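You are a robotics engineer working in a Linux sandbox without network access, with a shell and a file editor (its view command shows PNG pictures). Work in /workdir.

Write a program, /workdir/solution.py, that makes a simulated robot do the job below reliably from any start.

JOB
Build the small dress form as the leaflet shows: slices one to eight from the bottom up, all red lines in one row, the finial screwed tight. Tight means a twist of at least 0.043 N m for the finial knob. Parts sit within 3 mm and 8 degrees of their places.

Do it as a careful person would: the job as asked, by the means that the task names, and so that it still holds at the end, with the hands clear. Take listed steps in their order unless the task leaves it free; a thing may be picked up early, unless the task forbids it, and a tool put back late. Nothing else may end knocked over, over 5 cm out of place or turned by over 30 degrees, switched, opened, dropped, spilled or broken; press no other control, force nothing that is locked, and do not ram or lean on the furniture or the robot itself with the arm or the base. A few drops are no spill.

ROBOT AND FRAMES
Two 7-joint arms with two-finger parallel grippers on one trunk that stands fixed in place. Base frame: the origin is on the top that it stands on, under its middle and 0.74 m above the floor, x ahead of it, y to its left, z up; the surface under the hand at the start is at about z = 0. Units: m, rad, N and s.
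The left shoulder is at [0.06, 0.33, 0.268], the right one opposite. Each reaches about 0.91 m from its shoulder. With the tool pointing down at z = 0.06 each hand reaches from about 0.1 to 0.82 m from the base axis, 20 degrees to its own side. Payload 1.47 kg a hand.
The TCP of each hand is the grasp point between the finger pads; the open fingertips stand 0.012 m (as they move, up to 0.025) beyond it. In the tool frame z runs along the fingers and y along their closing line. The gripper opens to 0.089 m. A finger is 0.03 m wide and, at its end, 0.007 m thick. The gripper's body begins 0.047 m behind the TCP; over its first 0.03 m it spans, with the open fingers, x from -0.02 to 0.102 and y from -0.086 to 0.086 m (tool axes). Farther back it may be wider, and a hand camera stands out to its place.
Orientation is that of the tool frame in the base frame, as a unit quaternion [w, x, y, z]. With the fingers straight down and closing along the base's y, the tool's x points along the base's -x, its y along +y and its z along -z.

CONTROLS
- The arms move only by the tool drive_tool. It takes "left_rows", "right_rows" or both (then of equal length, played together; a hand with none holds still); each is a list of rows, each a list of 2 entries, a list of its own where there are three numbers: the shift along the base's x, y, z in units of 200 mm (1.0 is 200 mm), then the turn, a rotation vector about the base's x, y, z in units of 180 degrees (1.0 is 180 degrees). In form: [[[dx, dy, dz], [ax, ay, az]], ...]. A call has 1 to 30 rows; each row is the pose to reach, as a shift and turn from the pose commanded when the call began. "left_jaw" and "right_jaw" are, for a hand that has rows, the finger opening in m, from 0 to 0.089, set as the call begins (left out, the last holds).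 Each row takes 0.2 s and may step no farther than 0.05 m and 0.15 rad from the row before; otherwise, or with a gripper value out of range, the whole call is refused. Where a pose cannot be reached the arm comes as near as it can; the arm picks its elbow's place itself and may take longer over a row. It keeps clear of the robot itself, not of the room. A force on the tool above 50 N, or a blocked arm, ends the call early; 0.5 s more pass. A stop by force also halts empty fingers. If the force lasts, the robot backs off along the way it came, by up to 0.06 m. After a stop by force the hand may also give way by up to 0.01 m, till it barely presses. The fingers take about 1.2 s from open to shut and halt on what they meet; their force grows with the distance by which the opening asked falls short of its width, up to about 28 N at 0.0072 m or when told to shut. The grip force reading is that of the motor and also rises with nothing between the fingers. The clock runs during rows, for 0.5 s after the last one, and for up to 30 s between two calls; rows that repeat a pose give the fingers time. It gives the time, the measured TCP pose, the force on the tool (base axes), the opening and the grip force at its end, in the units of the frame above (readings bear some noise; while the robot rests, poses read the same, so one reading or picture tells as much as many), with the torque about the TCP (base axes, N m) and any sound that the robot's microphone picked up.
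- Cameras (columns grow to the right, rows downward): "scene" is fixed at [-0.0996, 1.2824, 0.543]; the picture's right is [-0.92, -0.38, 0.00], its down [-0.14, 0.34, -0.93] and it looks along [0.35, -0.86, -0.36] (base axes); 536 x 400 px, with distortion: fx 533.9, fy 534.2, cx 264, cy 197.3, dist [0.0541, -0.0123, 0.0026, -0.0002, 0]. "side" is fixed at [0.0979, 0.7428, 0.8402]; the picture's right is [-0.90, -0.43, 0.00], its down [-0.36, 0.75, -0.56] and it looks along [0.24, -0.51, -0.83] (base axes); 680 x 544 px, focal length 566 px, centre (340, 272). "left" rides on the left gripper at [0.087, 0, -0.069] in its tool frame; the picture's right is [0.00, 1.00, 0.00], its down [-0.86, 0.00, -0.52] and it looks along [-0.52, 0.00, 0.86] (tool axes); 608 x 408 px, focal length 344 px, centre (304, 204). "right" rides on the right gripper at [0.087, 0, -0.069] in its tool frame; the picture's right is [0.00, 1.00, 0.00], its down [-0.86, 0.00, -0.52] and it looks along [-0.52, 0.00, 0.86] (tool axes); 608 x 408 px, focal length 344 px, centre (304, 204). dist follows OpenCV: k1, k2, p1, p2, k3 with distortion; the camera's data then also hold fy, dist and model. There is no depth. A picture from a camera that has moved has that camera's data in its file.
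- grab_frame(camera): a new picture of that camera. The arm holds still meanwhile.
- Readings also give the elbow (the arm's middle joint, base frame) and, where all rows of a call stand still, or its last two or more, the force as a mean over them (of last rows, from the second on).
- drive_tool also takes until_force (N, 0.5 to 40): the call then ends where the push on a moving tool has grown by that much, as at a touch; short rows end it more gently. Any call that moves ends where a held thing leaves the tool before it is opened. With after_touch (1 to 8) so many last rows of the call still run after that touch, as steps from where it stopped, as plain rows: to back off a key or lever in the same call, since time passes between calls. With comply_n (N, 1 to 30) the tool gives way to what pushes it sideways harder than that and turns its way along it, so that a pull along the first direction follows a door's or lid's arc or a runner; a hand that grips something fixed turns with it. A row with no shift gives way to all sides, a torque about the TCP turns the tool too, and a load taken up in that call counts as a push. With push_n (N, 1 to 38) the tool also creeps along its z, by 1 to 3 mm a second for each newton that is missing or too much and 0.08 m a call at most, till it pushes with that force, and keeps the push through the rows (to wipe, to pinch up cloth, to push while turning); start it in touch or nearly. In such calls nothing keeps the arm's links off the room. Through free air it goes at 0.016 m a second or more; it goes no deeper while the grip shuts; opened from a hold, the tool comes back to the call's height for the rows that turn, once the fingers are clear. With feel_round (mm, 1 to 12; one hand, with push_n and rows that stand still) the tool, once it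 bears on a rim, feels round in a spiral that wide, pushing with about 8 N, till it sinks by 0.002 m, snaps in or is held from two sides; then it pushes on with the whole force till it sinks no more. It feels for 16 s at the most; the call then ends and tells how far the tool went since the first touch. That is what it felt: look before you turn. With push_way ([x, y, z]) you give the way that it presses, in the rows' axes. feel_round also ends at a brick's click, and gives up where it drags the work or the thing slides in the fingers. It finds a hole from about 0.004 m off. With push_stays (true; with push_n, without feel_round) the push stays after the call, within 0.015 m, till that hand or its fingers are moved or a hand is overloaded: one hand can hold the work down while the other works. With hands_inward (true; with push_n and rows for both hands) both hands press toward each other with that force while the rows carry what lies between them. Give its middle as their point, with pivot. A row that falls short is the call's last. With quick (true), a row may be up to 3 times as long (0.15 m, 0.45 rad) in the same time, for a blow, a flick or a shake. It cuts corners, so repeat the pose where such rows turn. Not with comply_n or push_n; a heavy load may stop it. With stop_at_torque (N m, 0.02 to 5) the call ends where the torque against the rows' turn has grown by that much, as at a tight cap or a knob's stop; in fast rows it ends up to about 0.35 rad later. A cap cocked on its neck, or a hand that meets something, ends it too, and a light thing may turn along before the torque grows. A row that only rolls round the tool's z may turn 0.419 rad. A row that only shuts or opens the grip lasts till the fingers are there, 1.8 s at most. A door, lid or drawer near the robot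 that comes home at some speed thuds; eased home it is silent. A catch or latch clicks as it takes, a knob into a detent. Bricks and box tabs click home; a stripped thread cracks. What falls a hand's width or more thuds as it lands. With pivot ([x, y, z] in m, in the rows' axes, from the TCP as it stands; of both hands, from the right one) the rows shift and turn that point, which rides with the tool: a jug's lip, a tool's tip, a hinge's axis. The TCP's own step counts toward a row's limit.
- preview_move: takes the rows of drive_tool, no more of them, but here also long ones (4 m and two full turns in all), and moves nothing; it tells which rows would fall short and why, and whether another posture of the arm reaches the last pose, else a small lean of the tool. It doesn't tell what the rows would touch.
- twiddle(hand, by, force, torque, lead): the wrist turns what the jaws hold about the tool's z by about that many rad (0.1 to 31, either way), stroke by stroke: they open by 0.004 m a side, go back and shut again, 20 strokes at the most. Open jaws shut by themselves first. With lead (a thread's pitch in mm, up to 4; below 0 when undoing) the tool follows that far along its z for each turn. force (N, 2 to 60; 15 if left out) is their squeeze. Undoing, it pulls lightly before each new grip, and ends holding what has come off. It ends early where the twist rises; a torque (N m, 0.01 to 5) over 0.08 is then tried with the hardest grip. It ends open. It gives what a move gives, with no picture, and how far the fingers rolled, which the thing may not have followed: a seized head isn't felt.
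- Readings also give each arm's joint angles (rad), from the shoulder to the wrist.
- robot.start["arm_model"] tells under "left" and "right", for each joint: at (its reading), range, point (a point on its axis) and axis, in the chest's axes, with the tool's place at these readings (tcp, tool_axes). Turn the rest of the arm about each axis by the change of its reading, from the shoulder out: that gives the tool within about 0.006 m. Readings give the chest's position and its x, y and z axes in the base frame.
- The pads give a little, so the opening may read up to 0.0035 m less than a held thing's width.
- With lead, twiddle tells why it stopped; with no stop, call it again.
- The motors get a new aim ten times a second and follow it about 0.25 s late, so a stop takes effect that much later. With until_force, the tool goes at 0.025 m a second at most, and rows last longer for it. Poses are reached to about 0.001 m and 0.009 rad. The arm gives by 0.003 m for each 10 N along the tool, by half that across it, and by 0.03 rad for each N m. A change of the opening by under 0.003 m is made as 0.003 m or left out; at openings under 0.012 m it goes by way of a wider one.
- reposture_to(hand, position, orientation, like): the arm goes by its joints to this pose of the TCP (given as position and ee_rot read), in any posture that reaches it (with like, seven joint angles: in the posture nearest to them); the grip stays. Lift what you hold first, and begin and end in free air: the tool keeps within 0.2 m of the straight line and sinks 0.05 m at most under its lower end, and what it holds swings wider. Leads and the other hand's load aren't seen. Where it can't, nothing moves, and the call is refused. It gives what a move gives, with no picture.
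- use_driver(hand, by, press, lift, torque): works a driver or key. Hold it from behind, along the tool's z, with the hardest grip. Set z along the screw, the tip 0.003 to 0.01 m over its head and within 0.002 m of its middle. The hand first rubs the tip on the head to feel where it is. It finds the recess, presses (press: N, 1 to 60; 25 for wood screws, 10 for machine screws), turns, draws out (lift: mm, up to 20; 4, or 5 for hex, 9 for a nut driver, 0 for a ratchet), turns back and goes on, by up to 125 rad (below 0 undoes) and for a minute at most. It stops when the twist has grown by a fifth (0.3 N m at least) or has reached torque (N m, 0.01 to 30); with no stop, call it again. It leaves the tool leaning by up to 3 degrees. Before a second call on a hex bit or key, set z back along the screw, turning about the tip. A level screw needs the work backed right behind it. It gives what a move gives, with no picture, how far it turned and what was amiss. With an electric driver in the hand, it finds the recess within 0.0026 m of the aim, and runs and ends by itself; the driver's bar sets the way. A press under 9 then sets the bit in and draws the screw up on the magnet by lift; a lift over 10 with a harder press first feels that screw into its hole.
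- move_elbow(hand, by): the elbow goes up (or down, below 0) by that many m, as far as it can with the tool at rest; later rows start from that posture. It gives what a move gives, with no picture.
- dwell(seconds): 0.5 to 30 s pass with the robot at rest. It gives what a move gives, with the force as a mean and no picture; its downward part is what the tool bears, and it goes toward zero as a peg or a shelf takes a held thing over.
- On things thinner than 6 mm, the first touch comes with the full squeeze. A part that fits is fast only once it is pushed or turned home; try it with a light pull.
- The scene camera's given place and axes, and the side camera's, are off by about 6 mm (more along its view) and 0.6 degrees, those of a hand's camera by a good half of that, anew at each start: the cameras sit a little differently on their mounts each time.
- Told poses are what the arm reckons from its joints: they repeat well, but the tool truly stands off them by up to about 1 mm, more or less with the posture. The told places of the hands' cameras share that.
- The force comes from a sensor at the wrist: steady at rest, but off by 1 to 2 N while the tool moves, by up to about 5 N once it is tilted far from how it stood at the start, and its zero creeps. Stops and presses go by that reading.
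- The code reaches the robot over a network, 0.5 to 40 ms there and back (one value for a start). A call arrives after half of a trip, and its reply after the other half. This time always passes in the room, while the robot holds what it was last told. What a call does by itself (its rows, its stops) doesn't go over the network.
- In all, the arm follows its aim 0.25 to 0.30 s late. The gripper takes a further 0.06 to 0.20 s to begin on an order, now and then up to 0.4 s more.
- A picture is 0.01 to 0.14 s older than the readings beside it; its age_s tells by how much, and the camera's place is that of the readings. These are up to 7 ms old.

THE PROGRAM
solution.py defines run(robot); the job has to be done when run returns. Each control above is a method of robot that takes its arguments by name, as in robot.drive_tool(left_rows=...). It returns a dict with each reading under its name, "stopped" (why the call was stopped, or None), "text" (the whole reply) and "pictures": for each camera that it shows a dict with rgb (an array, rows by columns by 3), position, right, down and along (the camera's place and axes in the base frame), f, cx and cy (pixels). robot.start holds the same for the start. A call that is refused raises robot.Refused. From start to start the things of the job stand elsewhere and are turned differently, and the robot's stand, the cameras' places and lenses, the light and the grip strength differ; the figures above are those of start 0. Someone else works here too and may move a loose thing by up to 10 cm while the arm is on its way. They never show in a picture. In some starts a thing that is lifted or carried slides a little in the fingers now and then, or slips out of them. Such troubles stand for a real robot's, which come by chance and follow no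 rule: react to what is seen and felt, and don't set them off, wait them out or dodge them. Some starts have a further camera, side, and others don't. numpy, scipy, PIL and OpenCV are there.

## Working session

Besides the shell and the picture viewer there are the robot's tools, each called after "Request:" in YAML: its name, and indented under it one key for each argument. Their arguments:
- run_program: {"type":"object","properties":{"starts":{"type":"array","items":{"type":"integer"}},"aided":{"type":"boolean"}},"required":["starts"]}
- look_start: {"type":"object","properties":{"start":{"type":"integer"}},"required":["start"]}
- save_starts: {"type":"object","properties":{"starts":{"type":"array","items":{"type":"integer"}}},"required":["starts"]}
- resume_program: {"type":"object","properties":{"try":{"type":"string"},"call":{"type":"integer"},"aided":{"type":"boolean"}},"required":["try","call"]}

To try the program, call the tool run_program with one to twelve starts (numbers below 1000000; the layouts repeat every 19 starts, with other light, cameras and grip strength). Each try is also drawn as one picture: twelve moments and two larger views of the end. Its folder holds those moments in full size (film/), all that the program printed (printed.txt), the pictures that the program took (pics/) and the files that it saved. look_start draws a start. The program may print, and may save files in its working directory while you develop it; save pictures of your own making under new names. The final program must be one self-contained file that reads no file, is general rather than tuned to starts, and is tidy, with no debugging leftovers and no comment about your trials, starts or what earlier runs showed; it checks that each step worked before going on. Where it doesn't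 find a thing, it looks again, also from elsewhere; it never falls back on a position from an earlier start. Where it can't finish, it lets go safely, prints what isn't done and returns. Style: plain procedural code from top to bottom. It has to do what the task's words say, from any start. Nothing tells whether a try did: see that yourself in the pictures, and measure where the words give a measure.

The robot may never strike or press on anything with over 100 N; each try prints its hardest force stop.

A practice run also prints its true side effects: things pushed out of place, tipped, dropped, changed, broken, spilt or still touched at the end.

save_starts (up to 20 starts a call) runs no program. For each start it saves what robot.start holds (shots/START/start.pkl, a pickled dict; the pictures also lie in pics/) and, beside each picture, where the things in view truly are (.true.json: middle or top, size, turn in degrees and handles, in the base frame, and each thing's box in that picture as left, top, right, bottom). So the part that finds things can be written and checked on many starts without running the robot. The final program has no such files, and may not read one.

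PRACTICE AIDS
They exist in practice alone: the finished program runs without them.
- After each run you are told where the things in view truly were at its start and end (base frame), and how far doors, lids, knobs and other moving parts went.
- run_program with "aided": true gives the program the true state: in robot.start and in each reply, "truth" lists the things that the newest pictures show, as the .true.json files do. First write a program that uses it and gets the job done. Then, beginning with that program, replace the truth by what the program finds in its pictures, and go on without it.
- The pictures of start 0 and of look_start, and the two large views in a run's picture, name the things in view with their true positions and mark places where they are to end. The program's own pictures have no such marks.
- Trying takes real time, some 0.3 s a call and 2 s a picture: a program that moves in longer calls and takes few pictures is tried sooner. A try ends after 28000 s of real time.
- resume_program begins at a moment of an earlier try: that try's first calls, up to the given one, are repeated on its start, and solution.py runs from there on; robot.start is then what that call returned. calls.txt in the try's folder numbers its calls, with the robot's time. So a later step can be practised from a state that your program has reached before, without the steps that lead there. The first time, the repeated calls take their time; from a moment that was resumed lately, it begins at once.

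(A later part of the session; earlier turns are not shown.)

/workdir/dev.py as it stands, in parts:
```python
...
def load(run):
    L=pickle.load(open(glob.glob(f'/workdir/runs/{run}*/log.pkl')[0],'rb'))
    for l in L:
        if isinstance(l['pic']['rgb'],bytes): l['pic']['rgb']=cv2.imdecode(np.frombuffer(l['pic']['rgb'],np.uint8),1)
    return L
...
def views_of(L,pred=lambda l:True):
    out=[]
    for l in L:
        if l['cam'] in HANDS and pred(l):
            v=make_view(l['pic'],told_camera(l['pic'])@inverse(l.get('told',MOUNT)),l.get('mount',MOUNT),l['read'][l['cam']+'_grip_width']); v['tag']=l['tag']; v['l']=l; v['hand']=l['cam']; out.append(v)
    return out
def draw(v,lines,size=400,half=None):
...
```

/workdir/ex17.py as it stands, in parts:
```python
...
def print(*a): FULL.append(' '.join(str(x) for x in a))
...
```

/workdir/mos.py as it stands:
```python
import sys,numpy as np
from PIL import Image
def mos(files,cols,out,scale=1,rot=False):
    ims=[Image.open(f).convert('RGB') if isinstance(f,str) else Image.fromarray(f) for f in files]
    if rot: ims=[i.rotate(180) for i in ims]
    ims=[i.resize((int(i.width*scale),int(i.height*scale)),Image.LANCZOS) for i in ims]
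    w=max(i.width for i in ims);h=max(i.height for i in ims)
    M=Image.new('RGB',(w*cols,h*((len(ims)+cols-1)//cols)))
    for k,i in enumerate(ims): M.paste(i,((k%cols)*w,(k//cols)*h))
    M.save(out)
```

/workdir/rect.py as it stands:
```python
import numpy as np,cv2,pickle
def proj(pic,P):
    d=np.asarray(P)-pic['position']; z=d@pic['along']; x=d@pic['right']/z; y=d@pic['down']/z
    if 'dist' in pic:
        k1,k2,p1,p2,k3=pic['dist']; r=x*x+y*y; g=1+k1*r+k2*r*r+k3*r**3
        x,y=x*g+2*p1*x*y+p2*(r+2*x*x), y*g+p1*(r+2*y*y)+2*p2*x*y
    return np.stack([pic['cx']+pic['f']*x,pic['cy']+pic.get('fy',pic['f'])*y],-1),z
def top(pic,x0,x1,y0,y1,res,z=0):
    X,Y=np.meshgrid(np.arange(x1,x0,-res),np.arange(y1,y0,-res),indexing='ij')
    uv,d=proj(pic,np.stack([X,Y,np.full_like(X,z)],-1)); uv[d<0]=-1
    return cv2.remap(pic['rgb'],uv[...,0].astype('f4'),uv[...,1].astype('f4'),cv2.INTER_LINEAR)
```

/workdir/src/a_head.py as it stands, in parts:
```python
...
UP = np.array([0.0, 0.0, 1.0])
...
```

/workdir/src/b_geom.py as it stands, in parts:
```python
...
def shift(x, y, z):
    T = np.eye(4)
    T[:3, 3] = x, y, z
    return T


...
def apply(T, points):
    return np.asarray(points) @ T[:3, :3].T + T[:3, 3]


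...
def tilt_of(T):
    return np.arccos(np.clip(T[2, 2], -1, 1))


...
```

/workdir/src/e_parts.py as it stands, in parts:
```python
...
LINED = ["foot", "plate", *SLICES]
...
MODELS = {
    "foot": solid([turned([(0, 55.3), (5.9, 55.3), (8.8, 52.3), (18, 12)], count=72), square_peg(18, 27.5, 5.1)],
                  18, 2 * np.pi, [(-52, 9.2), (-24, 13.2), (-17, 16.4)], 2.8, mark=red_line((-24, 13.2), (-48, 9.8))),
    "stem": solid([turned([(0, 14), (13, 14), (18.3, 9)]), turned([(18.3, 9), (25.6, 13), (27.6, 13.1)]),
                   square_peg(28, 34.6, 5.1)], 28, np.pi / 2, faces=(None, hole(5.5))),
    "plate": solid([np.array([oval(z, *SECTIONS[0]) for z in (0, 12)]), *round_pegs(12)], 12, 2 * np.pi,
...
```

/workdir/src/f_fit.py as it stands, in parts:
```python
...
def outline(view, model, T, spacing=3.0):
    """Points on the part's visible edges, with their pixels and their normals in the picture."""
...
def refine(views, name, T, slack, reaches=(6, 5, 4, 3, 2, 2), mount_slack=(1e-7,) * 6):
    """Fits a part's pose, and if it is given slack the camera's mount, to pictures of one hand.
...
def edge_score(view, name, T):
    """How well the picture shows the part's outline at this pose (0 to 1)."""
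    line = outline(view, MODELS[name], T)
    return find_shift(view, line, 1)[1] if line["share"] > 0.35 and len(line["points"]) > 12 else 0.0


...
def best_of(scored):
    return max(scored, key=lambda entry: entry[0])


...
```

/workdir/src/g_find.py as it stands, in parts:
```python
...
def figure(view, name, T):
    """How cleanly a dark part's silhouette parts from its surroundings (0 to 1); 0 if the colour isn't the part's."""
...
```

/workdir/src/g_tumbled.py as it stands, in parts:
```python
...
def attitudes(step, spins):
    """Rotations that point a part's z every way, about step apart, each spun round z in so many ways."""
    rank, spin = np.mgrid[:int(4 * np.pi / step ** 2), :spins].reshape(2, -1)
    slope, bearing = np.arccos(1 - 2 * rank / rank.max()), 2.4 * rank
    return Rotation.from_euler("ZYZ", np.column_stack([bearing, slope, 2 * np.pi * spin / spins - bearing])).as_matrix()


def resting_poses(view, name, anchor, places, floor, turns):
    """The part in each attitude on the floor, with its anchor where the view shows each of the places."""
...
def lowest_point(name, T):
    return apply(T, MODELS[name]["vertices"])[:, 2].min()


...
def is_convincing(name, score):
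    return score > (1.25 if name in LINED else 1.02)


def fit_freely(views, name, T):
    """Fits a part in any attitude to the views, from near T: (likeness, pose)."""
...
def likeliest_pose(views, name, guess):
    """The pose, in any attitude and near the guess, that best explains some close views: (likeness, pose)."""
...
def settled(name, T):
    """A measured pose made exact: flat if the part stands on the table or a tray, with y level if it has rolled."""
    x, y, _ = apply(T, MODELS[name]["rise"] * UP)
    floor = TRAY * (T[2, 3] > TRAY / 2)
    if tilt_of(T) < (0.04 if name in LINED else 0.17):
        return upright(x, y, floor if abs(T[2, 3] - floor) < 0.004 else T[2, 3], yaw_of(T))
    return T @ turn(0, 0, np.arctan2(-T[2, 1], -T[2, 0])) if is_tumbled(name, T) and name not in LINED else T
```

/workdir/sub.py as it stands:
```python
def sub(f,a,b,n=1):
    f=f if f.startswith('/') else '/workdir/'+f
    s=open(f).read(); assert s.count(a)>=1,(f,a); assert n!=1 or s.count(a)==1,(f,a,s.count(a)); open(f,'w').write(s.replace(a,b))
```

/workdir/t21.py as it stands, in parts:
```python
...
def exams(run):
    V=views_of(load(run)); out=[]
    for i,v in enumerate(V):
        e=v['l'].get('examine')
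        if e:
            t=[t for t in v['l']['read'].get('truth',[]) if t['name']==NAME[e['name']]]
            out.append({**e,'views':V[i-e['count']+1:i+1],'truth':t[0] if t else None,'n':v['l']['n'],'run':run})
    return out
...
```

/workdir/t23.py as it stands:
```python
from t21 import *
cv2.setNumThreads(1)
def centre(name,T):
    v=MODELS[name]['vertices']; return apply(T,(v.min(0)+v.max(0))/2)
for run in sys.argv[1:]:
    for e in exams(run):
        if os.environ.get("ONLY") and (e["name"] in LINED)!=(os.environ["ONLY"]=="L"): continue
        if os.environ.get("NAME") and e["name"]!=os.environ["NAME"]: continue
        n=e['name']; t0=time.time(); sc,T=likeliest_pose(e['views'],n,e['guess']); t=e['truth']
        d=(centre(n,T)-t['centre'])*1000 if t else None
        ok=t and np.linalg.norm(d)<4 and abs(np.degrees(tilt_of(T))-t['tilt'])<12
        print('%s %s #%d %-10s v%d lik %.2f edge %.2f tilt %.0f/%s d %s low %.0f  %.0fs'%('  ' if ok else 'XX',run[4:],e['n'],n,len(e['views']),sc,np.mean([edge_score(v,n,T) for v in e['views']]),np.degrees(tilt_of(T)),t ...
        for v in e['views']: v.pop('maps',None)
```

```bash
cd /workdir; sed -n '/#7[0-9] t/,/stem is on/p' runs/034_start104/full.txt | grep -v "park .* -> True" | cut -c1-200 | head -70; sed -n '1,/grasp left neck block -> \[/p' runs/035_start113/full.txt | grep -v "park .* -> True\|travel .* True"| cut -c1-200; cat /tmp/after.txt
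```

```text
#71 t94 travel left -> True
#72 t94 survey  -> None
#72 t94 get_ready  -> True
#73 t96 travel left -> True
#73 t96 plan_grip stem -> (right,([-0.000 -0.002 0.057 y-90 t163],0.0102,.),False)
#73 t96 make_room stem -> False
#74 t99 travel right -> True
#75 t99 free_spots right stem -> ..
#78 t103 travel right -> True
   measure stem [ 0.8 -1.7  0.4 -0.2  0.  -0.2] edge 0.56 truth 
   measure stem [ 0.1  0.3  0.6 -0.5  0.4  2.5] edge 0.10 truth 
#82 t107 grasp right stem -> None
#85 t115 travel right -> True
#89 t126 travel right -> True
#90 t126 travel right -> False
#90 t126 travel right -> False
#92 t133 travel right -> True
#93 t133 close_views  -> ()
#93 t133 examine stem -> True
#93 t133 find_part stem -> True
#94 t140 travel right -> True
#94 t140 plan_grip stem -> (right,([0.000 0.002 0.058 y-90 t154],0.0102,.),False)
#94 t140 make_room stem -> False
#95 t143 travel right -> True
#96 t143 free_spots right stem -> ..
#97 t144 travel right -> False
#97 t144 grasp right stem -> None
#98 t147 travel right -> True
#98 t147 plan_grip stem -> (right,([0.000 0.002 0.058 y-90 t154],0.0102,.),False)
#98 t147 make_room stem -> False
#99 t151 travel right -> True
#100 t151 free_spots right stem -> ..
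#101 t152 travel right -> False
#101 t152 grasp right stem -> None
#102 t155 travel right -> True
#102 t155 plan_grip stem -> (left,([-0.000 -0.002 0.057 y-90 t163],0.0102,.),False)
#102 t155 make_room stem -> False
#103 t158 travel left -> True
#104 t158 free_spots left stem -> ..
#107 t162 travel left -> True
   measure stem [-0.2 -0.8 -0.9 -0.2  0.   0.8] edge 0.57 truth 
   measure stem [-0.1  0.1  0.6 -0.4 -0.  -0.2] edge 0.57 truth 
#112 t168 grasp left stem -> [0.018 -0.000 0.054 y-90 t163]
#116 t175 travel left -> True
   ! 118 t180 drive_tool stopped in row 13 (left hand): the force on the tool changed by as much as was asked
#118 t180 lower left -> 0.0061
#120 t183 put_down left stem -> [0.203 0.054 0.003 y35 t0]
#122 t186 travel left -> True
#122 t186 plan_grip stem -> (right,([0.000 -0.000 0.054 y180 t180],0.0102,.),True)
#122 t186 make_room stem -> False
#124 t190 travel right -> True
   measure stem [0.7 0.3 2.1 0.  0.1 1.2] edge 0.59 truth 
   measure stem [ 0.1 -0.   0.7  0.1  0.1 -0.9] edge 0.59 truth 
#129 t196 grasp right stem -> [0.000 0.000 0.054 y-180 t180]
#131 t199 travel right -> True
   in hand stem [-1.4 -0.3  0.  -0.1 -0.5 -0. ] edge 0.61 truth 
   measure foot [-0.2  0.3  0.5 -0.   0.   0.1] edge 0.80 truth 
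#132 t199 aim_on_top stem -> [0.276 0.217 0.018 y-70 t0]
   in hand stem [ 0.4 -0.1  0.3  0.  -0.3 -0. ] edge 0.55 truth 
   ! 137 t204 drive_tool stopped in row 9 (right hand): the force on the tool changed by as much as was asked
#137 t204 lower right -> 0.0107
#137 t204 press_home right stem -> False
#139 t207 travel right -> True
   in hand stem [-0.5 -0.9  0.4 -1.1  1.2  0. ] edge 0.62 truth 
   measure foot [-0.2  0.2  0.2 -0.   0.   0.2] edge 0.81 truth 
#140 t207 aim_on_top stem -> [0.276 0.217 0.018 y-70 t0]
   in hand stem [ 0.4 -0.   0.5 -0.5 -0.1 -0. ] edge 0.54 truth 
   ! 146 t212 drive_tool stopped in row 7 (right hand): the force on the tool changed by as much as was asked
#146 t212 lower right -> 0.0122
   ! 147 t220 drive_tool the right tool went since the first touch: [-0.0017, -0.003, -0.012]|stopped in row 3 (right hand): it sank and bears again, or is held from two sides; the commanded pose is n
#367 t483 close_views  -> ()
#367 t483 examine neck block -> True
#367 t483 find_part neck block -> True
#367 t483 plan_grip neck block -> (left,([-0.013 -0.000 -0.002 y-180 t23],0.0255,.),False)
#367 t483 make_room neck block -> False
#369 t496 free_spots left neck block -> ..
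   measure neck block [ 0.9  0.1  0.2  1.2 -0.7  0. ] edge 0.64 truth 
   measure neck block [-0.3  0.1 -0.3  0.1 -0.1  0. ] edge 0.65 truth 
   ! 375 t503 drive_tool stopped in row 5 (left hand): the force on the tool changed by as much as was asked
#377 t505 grasp left neck block -> None
#387 t519 close_views  -> ()
#387 t519 examine neck block -> True
#387 t519 find_part neck block -> True
#387 t519 plan_grip neck block -> (left,([-0.010 0.000 -0.006 y-180 t8],0.0255,.),False)
#387 t519 make_room neck block -> False
#389 t529 free_spots left neck block -> ..
   measure neck block [ 0.9  0.2  0.6  0.3 -1.6  0. ] edge 0.63 truth 
   measure neck block [-0.  -0.1 -0.3  0.2 -0.3 -0. ] edge 0.60 truth 
   ! 395 t538 drive_tool stopped in row 6 (left hand): the force on the tool changed by as much as was asked
#397 t540 grasp left neck block -> [-0.009 0.001 0.012 y180 t8]
XX start11 #103 stem       v3 lik 0.85 edge 0.27 tilt 84/94 d [ 1  6 11] low 10  7s
XX start11 #110 stem       v3 lik 0.58 edge 0.36 tilt 140/94 d [ 311 -107    6] low 2  8s
XX start11 #123 stem       v1 lik 0.31 edge 0.11 tilt 90/94 d [ 252 -467    7] low 7  0s
   start11 #149 stem       v3 lik 1.34 edge 0.45 tilt 88/94 d [-1 -1 -1] low -2  6s
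   start11 #174 stem       v3 lik 1.51 edge 0.55 tilt 1/0 d [ 0  0 -1] low 6  7s
XX start11 #196 finial     v3 lik 1.46 edge 0.59 tilt 24/79 d [ 0  0 -1] low 3  5s
   start11 #221 finial     v3 lik 1.51 edge 0.62 tilt 87/90 d [ 0 -1 -1] low 5  5s
   start11 #247 finial     v3 lik 1.49 edge 0.62 tilt 1/0 d [ 0  0 -1] low -0  5s
   start11 #269 neck block v3 lik 1.21 edge 0.54 tilt 67/67 d [0 0 0] low 5  5s
   start11 #296 neck block v3 lik 1.58 edge 0.62 tilt 144/143 d [ 1  1 -1] low 5  5s
   start11 #319 neck block v3 lik 1.58 edge 0.63 tilt 1/0 d [ 0  0 -1] low 5  7s
   start13 #97 stem       v3 lik 1.53 edge 0.57 tilt 1/0 d [0 0 1] low 1  7s
   start13 #119 finial     v3 lik 1.47 edge 0.64 tilt 76/78 d [ 0 -1  0] low -0  5s
   start13 #144 finial     v3 lik 1.58 edge 0.70 tilt 3/0 d [ 0  0 -1] low 6  5s
XX start13 #168 neck block v3 lik 0.70 edge 0.28 tilt 98/94 d [1036 -234  743] low 3  3s
XX start13 #182 neck block v3 lik 1.17 edge 0.51 tilt 3/94 d [1198 -392  752] low 12  4s
XX start13 #189 neck block v3 lik 1.13 edge 0.44 tilt 136/94 d [1199 -396  745] low 7  8s
XX start13 #206 neck block v3 lik 0.78 edge 0.31 tilt 127/94 d [1046 -717  739] low -0  2s
XX start13 #215 neck block v3 lik 0.79 edge 0.36 tilt 80/94 d [1241 -476  742] low 0  11s
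XX start13 #220 neck block v1 lik 0.95 edge 0.28 tilt 94/94 d [ 741 -725  743] low 4  1s
XX start13 #226 neck block v1 lik 0.92 edge 0.39 tilt 91/94 d [ 714 -631  745] low 6  1s
XX start13 #237 neck block v3 lik 0.51 edge 0.19 tilt 67/94 d [1065 -359  746] low 3  7s
XX start13 #240 neck block v1 lik 0.91 edge 0.30 tilt 80/94 d [ 803 -729  744] low 3  1s
XX start13 #253 neck block v3 lik 0.56 edge 0.26 tilt 60/94 d [1201 -640  749] low 5  4s
XX start13 #260 neck block v3 lik 0.24 edge 0.17 tilt 95/94 d [ 974 -545  739] low -1  0s
XX start13 #272 neck block v1 lik 0.93 edge 0.35 tilt 100/94 d [716 -36 742] low 2  0s
XX start13 #281 neck block v3 lik 0.59 edge 0.27 tilt 83/94 d [932 -68 743] low 2  8s
XX start13 #288 neck block v3 lik 0.64 edge 0.29 tilt 65/94 d [939 -65 748] low 4  10s
XX start13 #293 neck block v1 lik 0.60 edge 0.40 tilt 105/94 d [1055  137  741] low 1  1s
XX start13 #304 neck block v3 lik 0.61 edge 0.30 tilt 133/94 d [ 988 -133  740] low 2  7s
XX start13 #313 neck block v3 lik 0.79 edge 0.29 tilt 48/94 d [ 985 -148  747] low 2  11s
XX start13 #320 neck block v1 lik 0.53 edge 0.33 tilt 82/94 d [718  14 744] low 3  0s
XX start13 #329 neck block v2 lik 0.53 edge 0.29 tilt 33/94 d [899 -54 743] low -0  6s
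XX start13 #349 neck block v3 lik 0.50 edge 0.27 tilt 59/94 d [ 955 -679  748] low 4  4s
XX start13 #352 neck block v1 lik 0.86 edge 0.34 tilt 115/94 d [  987 -1012   743] low 3  0s
XX start13 #366 neck block v3 lik -0.04 edge 0.10 tilt 138/94 d [ 828 -287  740] low 2  0s
XX start13 #373 neck block v3 lik 0.17 edge 0.11 tilt 64/94 d [ 906 -272  743] low -1  0s
XX start13 #397 neck block v3 lik 0.53 edge 0.32 tilt 96/94 d [ 972 -452  742] low 3  4s
XX start13 #423 neck block v3 lik 0.62 edge 0.21 tilt 98/94 d [ 781 -302  745] low 5  1s
XX start13 #437 neck block v3 lik 0.21 edge 0.09 tilt 67/94 d [ 966 -943  745] low 1  0s
XX start13 #444 neck block v2 lik 0.18 edge 0.09 tilt 61/94 d [1280 -963  748] low 4  0s
XX start13 #449 neck block v1 lik 1.06 edge 0.46 tilt 84/94 d [ 851 -664  742] low 1  0s
XX start13 #465 neck block v1 lik 0.93 edge 0.29 tilt 97/94 d [714  20 743] low 3  0s
XX start13 #480 neck block v3 lik 0.61 edge 0.32 tilt 100/94 d [1082  463  742] low 2  3s
XX start13 #487 neck block v3 lik 0.62 edge 0.30 tilt 66/94 d [1028  463  747] low 4  9s
XX start13 #506 neck block v3 lik 0.72 edge 0.37 tilt 86/94 d [1258  381  763] low 23  4s
XX start13 #515 neck block v3 lik 0.61 edge 0.28 tilt 89/94 d [1135  377  757] low 17  4s
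XX start13 #524 neck block v3 lik 0.69 edge 0.29 tilt 95/94 d [1127 -232  746] low 6  2s
XX start13 #527 neck block v1 lik 0.93 edge 0.27 tilt 92/94 d [1393 -100  742] low 2  0s
XX start13 #538 neck block v3 lik 0.64 edge 0.24 tilt 50/94 d [927 -81 745] low 0  2s
XX start13 #549 neck block v3 lik 0.59 edge 0.30 tilt 108/94 d [771 405 744] low 4  6s
XX start13 #556 neck block v3 lik 0.50 edge 0.23 tilt 88/94 d [832 401 746] low 5  6s
XX start13 #569 neck block v3 lik 0.66 edge 0.26 tilt 105/94 d [862 -19 744] low 4  10s
XX start13 #579 neck block v2 lik 0.81 edge 0.23 tilt 104/94 d [ 759 -388  740] low -0  1s
XX start13 #590 neck block v3 lik 0.52 edge 0.23 tilt 96/94 d [1078 -314  942] low 202  6s
   start2 #95 stem       v3 lik 1.23 edge 0.55 tilt 93/94 d [-1  1 -1] low -0  5s
   start2 #120 stem       v3 lik 1.62 edge 0.66 tilt 0/0 d [-1  0 -1] low -1  5s
   start2 #142 finial     v3 lik 1.60 edge 0.59 tilt 137/135 d [ 0  1 -1] low -1  4s
   start2 #168 finial     v3 lik 1.73 edge 0.64 tilt 179/180 d [ 0  1 -2] low 5  5s
   start2 #192 finial     v3 lik 1.60 edge 0.64 tilt 136/134 d [-1  0 -1] low -1  4s
   start2 #216 finial     v3 lik 1.55 edge 0.61 tilt 137/134 d [-1  0 -1] low -2  4s
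   start2 #243 finial     v3 lik 1.48 edge 0.65 tilt 178/180 d [ 0  0 -1] low -1  5s
   start2 #268 finial     v3 lik 1.58 edge 0.60 tilt 138/134 d [0 0 0] low -1  4s
   start2 #296 finial     v3 lik 1.52 edge 0.66 tilt 178/180 d [-1  1 -1] low -0  4s
   start2 #335 neck block v3 lik 1.64 edge 0.70 tilt 143/143 d [-1  0 -1] low 5  4s
   start2 #360 neck block v3 lik 1.61 edge 0.67 tilt 93/94 d [-1  0 -1] low 5  5s
   start2 #385 neck block v3 lik 1.77 edge 0.68 tilt 1/0 d [-1  0 -1] low 5  4s
   start8 #94 stem       v3 lik 1.50 edge 0.64 tilt 133/135 d [ 0  0 -1] low -1  6s
   start8 #119 stem       v3 lik 1.45 edge 0.53 tilt 93/94 d [1 0 0] low 5  5s
   start8 #144 stem       v3 lik 1.53 edge 0.59 tilt 1/0 d [ 0  0 -1] low -0  5s
   start8 #167 finial     v3 lik 1.49 edge 0.59 tilt 140/138 d [ 1  1 -1] low 5  5s
   start8 #192 finial     v3 lik 1.49 edge 0.63 tilt 77/78 d [1 1 0] low -0  4s
   start8 #219 finial     v3 lik 1.49 edge 0.65 tilt 8/0 d [ 0  0 -1] low -1  4s
   start8 #241 neck block v3 lik 1.53 edge 0.71 tilt 143/143 d [ 0  0 -1] low 5  3s
   start8 #268 neck block v3 lik 1.42 edge 0.64 tilt 94/94 d [ 0  0 -1] low -1  5s
   start8 #292 neck block v3 lik 1.63 edge 0.71 tilt 94/94 d [ 0  0 -2] low -1  5s
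XX start8 #314 neck block v1 lik 0.95 edge 0.37 tilt 96/94 d [-191 -221    2] low 2  1s
   start8 #325 neck block v3 lik 1.59 edge 0.68 tilt 95/94 d [ 0  0 -1] low -1  6s
   start8 #351 neck block v3 lik 1.73 edge 0.65 tilt 0/0 d [ 0  0 -1] low 5  3s
```

```bash
cd /workdir; export OMP_NUM_THREADS=1 OPENBLAS_NUM_THREADS=1; cat > t34.py <<'E'
from t21 import *
import dev
cv2.setNumThreads(1)
e=[e for e in exams('027_start11') if e['n']==196][0]; n='finial'; V=e['views']
res=[]
c=np.array(e['truth']['centre'])
for R in attitudes(0.35,1):
    T=np.eye(4); T[:3,:3]=R; T[:3,3]=c-R@[0,0,0.0105]
    s,F=fit_freely(V,n,T); res.append((s,F))
res.sort(key=lambda r:-r[0])
for s,F in res[:10]: print('%.3f'%s,round(np.degrees(tilt_of(F))),F[:3,2].round(2),[round(float(edge_score(v,n,F)),2) for v in V],[round(float(figure(v,n,F)),2) for v in V],'low %.1f'%(lowest_point(n,F)*1000))
s,T=likeliest_pose(V,n,e['guess']); print(s,np.degrees(tilt_of(T)))
B=[F for s,F in res if abs(np.degrees(tilt_of(F))-79)<12][0]
mos([draw(v,[outline(v,MODELS[n],T),outline(v,MODELS[n],B)],500) for v in V],3,'v/a.png')
E
python3 t34.py; diff old/src_029/g_tumbled.py src/g_tumbled.py
```

```text
1.520 79 [-0.18 -0.96  0.19] [0.64, 0.58, 0.68] [0.86, 0.93, 0.87] low 5.6
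1.505 83 [-0.21 -0.97  0.13] [0.63, 0.58, 0.63] [0.89, 0.92, 0.87] low 5.6
1.503 79 [-0.18 -0.96  0.19] [0.64, 0.58, 0.66] [0.86, 0.91, 0.86] low 5.7
1.498 79 [-0.21 -0.96  0.18] [0.63, 0.59, 0.65] [0.87, 0.9, 0.86] low 5.5
1.496 79 [-0.2  -0.96  0.2 ] [0.63, 0.58, 0.66] [0.86, 0.9, 0.85] low 5.7
1.459 27 [0.43 0.17 0.89] [0.59, 0.58, 0.61] [0.86, 0.88, 0.85] low 3.6
1.459 63 [ 0.05 -0.89  0.46] [0.58, 0.6, 0.6] [0.86, 0.92, 0.83] low 4.3
1.457 24 [0.4  0.05 0.92] [0.55, 0.59, 0.62] [0.88, 0.87, 0.86] low 3.4
1.455 26 [0.41 0.17 0.9 ] [0.57, 0.6, 0.62] [0.87, 0.88, 0.83] low 3.5
1.454 30 [0.44 0.24 0.86] [0.56, 0.59, 0.66] [0.85, 0.87, 0.83] low 3.5
1.4645740844147441 23.875411018116132
56c56,58
<     return edge_score(view, name, T) + (mark if name in LINED else figure(view, name, T) + (mark - 0.6) / 3)
---
>     if name in LINED:
>         return edge_score(view, name, T) + mark
>     return edge_score(view, name, T) + max(figure(view, name, T) + (mark - 0.6) / 3, mark - 0.4)    # a face may shine
65c67
<     fits = []
---
>     fits, slack = [], [0.008, 0.008, 0.008, 0.2, 0.2, 0.2 if MODELS[name]["period"] else 1e-5]
67,69c69,71
<         fit, _ = refine(views, name, T @ turn(0, 0, spin), [0.008] * 3 + [0.2, 0.2, 0.2 if MODELS[name]["period"] else 1e-5],
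<                         (8, 7, 6, 5, 4, 3, 2, 2))
<         fits.append((np.mean([tumbled_likeness(view, name, fit) for view in views]) * (lowest_point(name, fit) > -0.003), fit))
---
>         fit, _ = refine(views, name, T @ turn(0, 0, spin), slack, (8, 7, 6, 5, 4, 3, 2, 2))
>         score = np.mean([tumbled_likeness(view, name, fit) for view in views])
>         fits.append((score if lowest_point(name, fit) > -0.003 else 0.0, fit))
79c81
<         starts = []
---
>         starts, most = [], 8 if MODELS[name]["period"] else 40
81c83
<             if len(starts) < (8 if MODELS[name]["period"] else 40) and all(np.linalg.norm(rotvec(inverse(T) @ poses[k])) > 0.45 for T in starts):
---
>             if len(starts) < most and all(np.linalg.norm(rotvec(inverse(T) @ poses[k])) > 0.45 for T in starts):
92c94,95
<         fits += tumbled_guesses(views[k:] + views[:k], name, floor, lambda places: np.hypot(*(places - place)[:, :2].T) < 0.035)
---
>         fits += tumbled_guesses(views[k:] + views[:k], name, floor,
>                                 lambda places: np.hypot(*(places - place)[:, :2].T) < 0.035)
```

View /workdir/v/a.png

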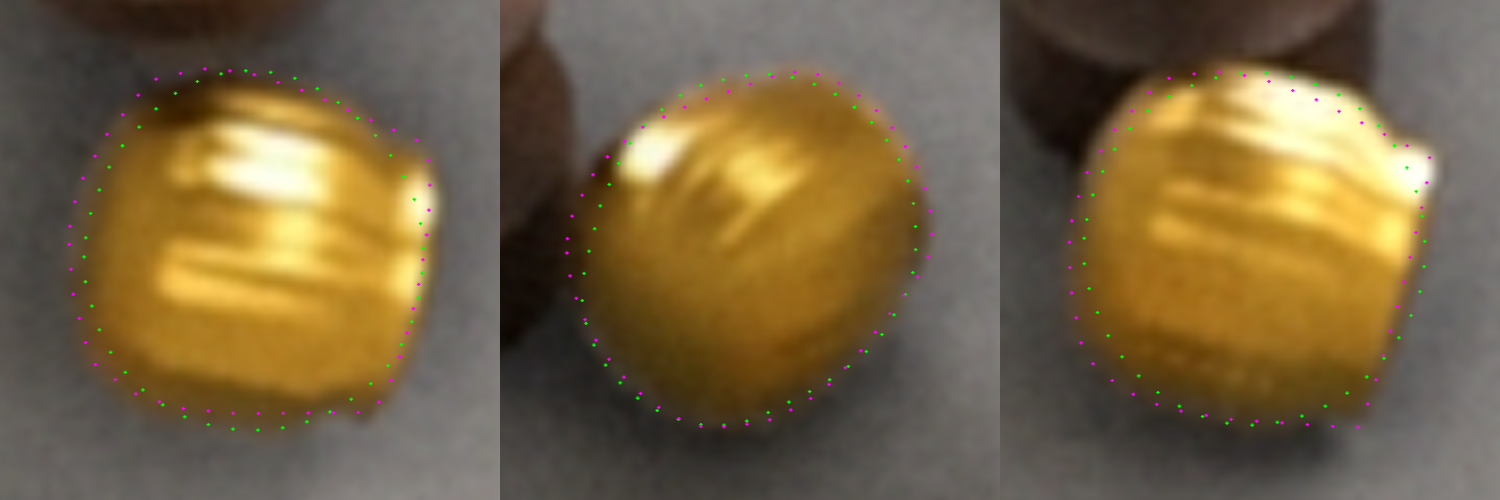

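```bash
cd /workdir; export OMP_NUM_THREADS=1 OPENBLAS_NUM_THREADS=1; python3 - <<'E'
from sub import sub
sub('src/g_tumbled.py','''lambda places: np.hypot(*(places - place)[:, :2].T) < 0.035)
''','''lambda places: np.hypot(*(places - place)[:, :2].T) < 0.035)
    score, T = best_of(fits)
    if name == "finial" and is_convincing(name, score):    # it is so round that every attitude has to be tried
        middle = MODELS[name]["rise"] / 2 * UP
        poses = resting_poses(views[0], name, middle, apply(T, middle), 0.0, attitudes(0.3, 1))
        fits += [fit_freely(views, name, shift(*apply(T - pose, middle)) @ pose) for pose in poses]
''')
E
R="025_start0 025_start2 025_start5 026_start0 026_start2"; S="026_start5 026_start8 027_start11 027_start13 027_start2 027_start8"; (NAME=finial timeout 560 python3 -u t23.py $R > /tmp/a1.txt 2>&1 &); NAME=finial timeout 560 python3 -u t23.py $S > /tmp/a2.txt 2>&1; cat /tmp/a1.txt /tmp/a2.txt
```

```text
   start0 #229 finial     v3 lik 1.41 edge 0.62 tilt 74/77 d [0 0 0] low 6  7s
   start0 #249 finial     v3 lik 1.48 edge 0.57 tilt 73/78 d [-1  0 -1] low 5  9s
   start0 #267 finial     v3 lik 1.49 edge 0.61 tilt 74/78 d [-1  0  0] low 6  9s
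   start0 #291 finial     v3 lik 1.57 edge 0.66 tilt 70/78 d [0 0 0] low 5  6s
   start0 #314 finial     v3 lik 1.42 edge 0.54 tilt 73/78 d [-1  0 -1] low 4  9s
   start2 #182 finial     v3 lik 1.44 edge 0.59 tilt 78/79 d [ 0  0 -2] low 4  8s
   start2 #200 finial     v3 lik 1.46 edge 0.60 tilt 77/79 d [0 0 0] low 6  8s
   start2 #224 finial     v3 lik 1.56 edge 0.70 tilt 76/79 d [-1  0 -1] low -1  7s
   start2 #249 finial     v3 lik 1.66 edge 0.70 tilt 2/0 d [-1  1 -1] low 5  8s
   start5 #395 finial     v3 lik 1.40 edge 0.62 tilt 79/78 d [ 1  1 -2] low -1  8s
   start5 #414 finial     v3 lik 1.42 edge 0.61 tilt 80/78 d [ 1  1 -1] low -1  8s
   start5 #433 finial     v3 lik 1.40 edge 0.61 tilt 79/79 d [ 1  0 -1] low -1  8s
   start5 #455 finial     v3 lik 1.43 edge 0.63 tilt 81/79 d [ 0  0 -2] low -2  8s
   start5 #483 finial     v3 lik 1.35 edge 0.60 tilt 81/79 d [0 0 0] low 0  8s
   start0 #97 finial     v3 lik 1.59 edge 0.60 tilt 136/134 d [ 0 -1  0] low 5  8s
   start0 #122 finial     v3 lik 1.64 edge 0.64 tilt 135/134 d [ 0  0 -1] low 4  8s
   start0 #147 finial     v3 lik 1.63 edge 0.68 tilt 80/79 d [0 1 0] low 6  8s
   start0 #173 finial     v3 lik 1.56 edge 0.62 tilt 6/0 d [-1  1 -1] low -1  8s
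   start2 #277 finial     v3 lik 1.67 edge 0.64 tilt 136/134 d [ 0  1 -1] low -2  8s
   start2 #303 finial     v3 lik 1.62 edge 0.65 tilt 137/134 d [ 0  1 -1] low -2  8s
   start2 #329 finial     v3 lik 1.46 edge 0.67 tilt 76/79 d [0 0 0] low -1  8s
   start5 #149 finial     v3 lik 1.56 edge 0.64 tilt 78/78 d [0 0 0] low 6  9s
XX start5 #176 finial     v3 lik 1.44 edge 0.63 tilt 17/0 d [ 1  0 -1] low -3  9s
   start8 #478 finial     v3 lik 1.54 edge 0.61 tilt 133/134 d [ 0  1 -1] low 4  9s
   start8 #504 finial     v3 lik 1.49 edge 0.63 tilt 80/79 d [0 1 0] low 0  8s
   start8 #530 finial     v3 lik 1.49 edge 0.62 tilt 2/0 d [0 0 0] low -0  8s
   start8 #558 finial     v3 lik 1.51 edge 0.65 tilt 1/0 d [ 0  1 -1] low -1  8s
   start11 #196 finial     v3 lik 1.51 edge 0.63 tilt 79/79 d [ 0 -1 -1] low 6  8s
   start11 #221 finial     v3 lik 1.52 edge 0.61 tilt 91/90 d [ 0 -1 -1] low 5  8s
   start11 #247 finial     v3 lik 1.50 edge 0.62 tilt 8/0 d [ 0  0 -1] low -1  8s
   start13 #119 finial     v3 lik 1.47 edge 0.64 tilt 76/78 d [ 0 -1  0] low -0  8s
   start13 #144 finial     v3 lik 1.58 edge 0.70 tilt 1/0 d [ 0  0 -1] low 6  8s
   start2 #142 finial     v3 lik 1.60 edge 0.59 tilt 137/135 d [ 0  1 -1] low -1  8s
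   start2 #168 finial     v3 lik 1.73 edge 0.64 tilt 179/180 d [ 0  1 -2] low 5  8s
   start2 #192 finial     v3 lik 1.60 edge 0.64 tilt 136/134 d [-1  0 -1] low -1  8s
   start2 #216 finial     v3 lik 1.55 edge 0.61 tilt 137/134 d [-1  0 -1] low -2  8s
   start2 #243 finial     v3 lik 1.48 edge 0.65 tilt 178/180 d [ 0  1 -1] low -1  8s
   start2 #268 finial     v3 lik 1.58 edge 0.59 tilt 136/134 d [0 0 0] low -1  7s
   start2 #296 finial     v3 lik 1.52 edge 0.66 tilt 178/180 d [-1  1 -1] low -0  8s
   start8 #167 finial     v3 lik 1.49 edge 0.59 tilt 140/138 d [ 1  1 -1] low 5  8s
   start8 #192 finial     v3 lik 1.49 edge 0.63 tilt 77/78 d [1 1 0] low -0  7s
   start8 #219 finial     v3 lik 1.49 edge 0.66 tilt 2/0 d [ 0  0 -1] low -0  8s
```

```bash
cd /workdir; python3 - <<'E'
from sub import sub
sub('src/g_tumbled.py','''    if tilt_of(T) < (0.04 if name in LINED else 0.17):''','''    if tilt_of(T) < (0.04 if name in LINED else 0.4 if name == "finial" else 0.17):''')
E
cat t29.py; ls runs/034_start107; cat runs/034_start107/printed.txt; grep -v "travel .* True\|park .* True" runs/034_start107/full.txt | grep "aim_on_top\|measure slice.*\|measure_torso\|is on\|steady\|measure finial\|measure neck" | cut -c1-130 | tail -64
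```

```text
from dev import *
for run in sys.argv[1:]:
    st=pickle.load(open(glob.glob(f'runs/{run}/st_finial.pkl')[0],'rb')); F=st['form']; s=int(run.split('start')[1])
    V=views_of(load(run)); print(run,'form',(F[:3,3]*1000).round(1),'yaw %.1f'%np.degrees(yaw_of(F)))
    out=[]
    for v in V:
        for n,T in v['l'].get('fits',[]):
            if v['tag'].startswith(('set_on','is_seated','aim','square','screw')) or 1:
                d=(T-F@shift(0,0,SEATS[n]))[:3,3]*1000 if n in SEATS else [99]*3
                if np.linalg.norm(d)<7 and n!='foot': out.append('%s%s:%s(%.1f,%.1f)'%(v['hand'][0],v['tag'][:2],n[:2]+n[-1],d[0],d[1]))
    print('  ',' '.join(out))
calls.txt
film
film.png
full.txt
log.pkl
pics
printed.txt
solution.py
st_finial.pkl
st_neckblock.pkl
st_plate.pkl
st_slice1.pkl
st_slice2.pkl
st_slice3.pkl
st_slice4.pkl
st_slice5.pkl
st_slice6.pkl
st_slice7.pkl
st_slice8.pkl
st_stem.pkl
#81 t108 set_on right stem -> False
The dress form is built and its finial is tight. t758 calls 426 cpu 44 lower 16 left tool 1 travel fails 1 leant 0 staged 1
   measure slice 1 [ 0.  -0.  -0.   0.1 -0.   0. ] edge 0.67 truth 
#169 t239 aim_on_top slice 1 -> [0.351 0.104 0.058 y-162 t0]
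   measure slice 1 [ 0.  -0.3 -0.4  0.   0.  -0. ] edge 0.56 truth 
slice 1 is on
   measure slice 2 [ 1.4 -2.4  0.2 -0.   0.  -0.4] edge 0.70 truth 
   measure slice 2 [ 0.1  0.   0.1  0.1 -0.  -0. ] edge 0.65 truth 
   measure slice 1 [ 1.6  0.4 -0.4  0.   0.  -0.3] edge 0.68 truth 
#192 t267 aim_on_top slice 2 -> [0.349 0.104 0.076 y-163 t0]
   measure slice 2 [ 1.4 -0.5 -0.4 -0.  -0.   0.7] edge 0.54 truth 
slice 2 is on
   measure slice 3 [ 0.5 -0.5 -0.1 -0.1  0.1 -0.1] edge 0.64 truth 
   measure slice 3 [-0.1 -0.   0.   0.1  0.  -0.2] edge 0.62 truth 
   measure slice 2 [ 0.6 -0.6 -1.2  0.  -0.   1. ] edge 0.60 truth 
#214 t295 aim_on_top slice 3 -> [0.350 0.105 0.094 y-162 t0]
   measure slice 3 [ 0.6 -0.7 -0.2  0.   0.   0.9] edge 0.49 truth 
slice 3 is on
   measure slice 4 [ 0.1 -0.3  0.6 -0.2  0.2 -0. ] edge 0.71 truth 
   measure slice 4 [-0.1 -0.1  0.2  0.1  0.  -0.1] edge 0.67 truth 
   measure slice 3 [ 1.8 -0.3 -0.2  0.  -0.   0.5] edge 0.54 truth 
#237 t326 aim_on_top slice 4 -> [0.349 0.104 0.112 y-162 t0]
   measure slice 4 [ 1.2 -0.2  0.2  0.   0.   0. ] edge 0.51 truth 
slice 4 is on
   measure slice 5 [ 0.   0.5 -0.1  0.1  0.   0.3] edge 0.71 truth 
   measure slice 5 [ 0.  -0.1 -0.1 -0.1 -0.1 -0. ] edge 0.67 truth 
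   measure slice 4 [ 1.  -0.5 -0.8  0.   0.   0.3] edge 0.50 truth 
#259 t352 aim_on_top slice 5 -> [0.350 0.105 0.130 y-162 t0]
   measure slice 5 [ 0.8 -1.4 -0.5 -0.   0.   0.5] edge 0.52 truth 
slice 5 is on
   measure slice 6 [ 0.7 -0.3  0.3 -0.1 -0.1  1.3] edge 0.71 truth 
   measure slice 6 [-0.   0.1  0.1  0.1 -0.  -0.1] edge 0.67 truth 
   measure slice 5 [ 2.1 -0.9 -1.2 -0.   0.   0.2] edge 0.58 truth 
#283 t381 aim_on_top slice 6 -> [0.348 0.105 0.148 y-163 t0]
   measure slice 6 [ 1.  -1.1 -0.5  0.   0.  -0.1] edge 0.56 truth 
slice 6 is on
   measure slice 7 [ 0.3 -0.4  0.9 -0.1 -0.1 -0. ] edge 0.68 truth 
   measure slice 7 [-0.  -0.2 -0.1 -0.  -0.1  0.1] edge 0.58 truth 
   measure slice 6 [ 0.4 -1.  -0.7  0.   0.   0.9] edge 0.53 truth 
#307 t410 aim_on_top slice 7 -> [0.350 0.105 0.166 y-162 t0]
   measure slice 7 [ 0.6 -1.3 -1.1 -0.   0.   0.4] edge 0.50 truth 
slice 7 is on
   measure slice 8 [-0.6 -0.6  0.2 -0.3  0.   0.2] edge 0.72 truth 
   measure slice 8 [ 0.   0.   0.1  0.1  0.  -0. ] edge 0.69 truth 
   measure slice 7 [ 1.9 -0.7 -1.2 -0.  -0.   0.3] edge 0.60 truth 
#329 t437 aim_on_top slice 8 -> [0.349 0.105 0.184 y-162 t0]
   measure slice 8 [ 0.6 -0.3 -0.6 -0.  -0.   0.2] edge 0.61 truth 
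slice 8 is on
   measure neck block [-1.5 -1.4  0.8 -0.   0.  -0. ] edge 0.58 truth 
   measure neck block [ 0.1  0.2 -0.4 -0.9 -1.  -0. ] edge 0.64 truth 
   measure slice 8 [ 1.  -0.8 -0.9 -0.  -0.   0.2] edge 0.58 truth 
#351 t463 aim_on_top neck block -> [0.350 0.105 0.202 y-163 t0]
   measure neck block [ 0.9 -0.6 -0.7  0.  -0.  -0. ] edge 0.69 truth 
neck block is on
   measure finial [ 0.6 -0.3 -2.7 -0.   0.   0. ] edge 0.54 truth 
   measure finial [ 0.1 -0.2 -0.3  0.1 -0.2 -0. ] edge 0.56 truth 
   measure neck block [-0.7 -1.1 -1.1 -0.   0.   0. ] edge 0.63 truth 
#381 t502 aim_on_top finial -> [0.351 0.106 0.218 y-163 t0]
   measure finial [-0.1 -0.7  3.6 -0.  -0.  -0. ] edge 0.71 truth 
finial is on
#392 t516 plan_steadying  -> (right,[-0.000 0.006 0.151 y-90 t101],0.0730,.)
#395 t521 measure_torso right -> [0.350 0.106 0.000 y-162 t0]
#397 t527 steady right -> True
   measure finial [ 0.6 -3.5  4.  -0.   0.   0. ] edge 0.67 truth 
   measure finial [ 2.  -3.1  1.3 -0.   0.   0. ] edge 0.68 truth 
#425 t755 measure_torso right -> [0.350 0.107 0.000 y-162 t0]
```

```bash
cd /workdir; export OMP_NUM_THREADS=1 OPENBLAS_NUM_THREADS=1; cat > t35.py <<'E'
from dev import *
TR={104:(276,216,276,218),105:(388,9,387,9),106:(330,102,331,102),107:(351,104,349,106),108:(351,14,353,13),109:(254,15,256,15),110:(345,114,345,115),111:(317,217,316,217),112:(334,169,334,169),114:(338,162,339,162),120:(227,156,226,157)}
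for s,t in TR.items():
    run='034_start%d'%s
    st=pickle.load(open(f'runs/{run}/st_finial.pkl','rb')); F=st['form']
    V=views_of(load(run)); o=[]
    for v in V[-6:]:
        for n,T in v['l'].get('fits',[]):
            if n=='finial' and v['tag'].startswith(('screw','is_seated')):
                T2=refine([v],n,shift(0,0,(0.2175+(0.006 if len(o)<2 else 0.0005))-T[2,3])@T,[0.003,0.003,0.0003,0.002,0.002,1e-5])[0]
                o.append('%s%s %s z%.1f fixed %s'%(v['hand'][0],v['tag'][:2],((T-F)[:2,3]*1000).round(1),T[2,3]*1000-217.5,((T2-F)[:2,3]*1000).round(1)))
    hold=[l.split('->')[1] for l in open(f'runs/{run}/full.txt') if 'plan_steadying' in l][-1][:40]
    print(s,'form err',(F[:2,3]*1000-t[:2]).round(1),'true off',t[2]-t[0],t[3]-t[1],hold,'\n     ',' | '.join(o))
E
python3 t35.py
```

```text
104 form err [0.  0.6] true off 0 2  (right,[0.006 -0.005 0.166 y180 t90],0. 
      lsc [-1.4  1.4] z5.6 fixed [-1.3  1.6] | lsc [-0.6  1.2] z1.8 fixed [1.4 2. ]
105 form err [-0.1 -0. ] true off -1 0  (right,[-0.000 0.006 0.151 y-90 t101],0 
      lsc [-2.5  0.8] z7.2 fixed [-2.9  0.5] | lsc [-2.1  0.6] z0.7 fixed [-0.7  1.1]
106 form err [0.9 0.4] true off 1 0  (left,[-0.006 -0.005 0.166 y-0 t90],0.0 
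      rsc [-1.9  0.6] z6.8 fixed [-1.6  0.4] | rsc [-1.5  0.1] z-0.2 fixed [0.  2.2]
107 form err [-0.2  0.4] true off -2 2  (right,[-0.000 0.006 0.151 y-90 t101],0 
      lsc [-1.6  3.2] z7.5 fixed [-2.1  2.7] | lsc [-2.9  2.3] z1.8 fixed [-4.4  1. ]
108 form err [ 1.4 -0.4] true off 2 -1  (left,[-0.006 -0.005 0.166 y-0 t90],0.0 
      rsc [ 2.3 -3.3] z4.7 fixed [ 1.7 -2.9] | rsc [ 1.2 -3.3] z0.3 fixed [ 2.3 -5.9]
109 form err [-0.2  0.3] true off 2 0  (right,[-0.000 -0.006 0.150 y90 t90],0. 
      lsc [1.2 0.4] z5.1 fixed [1.6 0.6] | lsc [2.5 0.4] z2.1 fixed [ 4.8 -0.1]
110 form err [-0.1 -0. ] true off 0 1  (right,[-0.000 -0.006 0.150 y90 t90],0. 
      lsc [-0.5  2. ] z6.0 fixed [-0.4  2. ] | lsc [-0.2  1.2] z1.1 fixed [1.6 2.6]
111 form err [-0.8 -1. ] true off -1 0  (right,[0.006 -0.005 0.166 y180 t90],0. 
      lsc [-2.8  1.4] z6.7 fixed [-2.9  1.1] | lsc [-3.2  0.9] z0.2 fixed [-4.8 -0.9]
112 form err [-0.9 -0.1] true off 0 0  (right,[-0.006 -0.005 0.166 y-0 t90],0. 
      lsc [1.3 0.6] z5.2 fixed [1.6 0.9] | lsc [2.1 0.9] z0.4 fixed [3.  1.1]
114 form err [ 0.2 -0.2] true off 1 0  (right,[-0.006 -0.005 0.166 y-0 t90],0. 
      lsc [1.4 0.4] z5.1 fixed [1.8 0.7] | lsc [2.3 0.8] z0.2 fixed [3.6 1. ]
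120 form err [-0.5  0.2] true off -1 1  (left,[0.006 -0.005 0.166 y180 t90],0.0 
      rsc [-1.2  0.2] z5.4 fixed [-1.3  0.5] | rsc [-0.2  0.7] z1.2 fixed [1.6 2.4]
```

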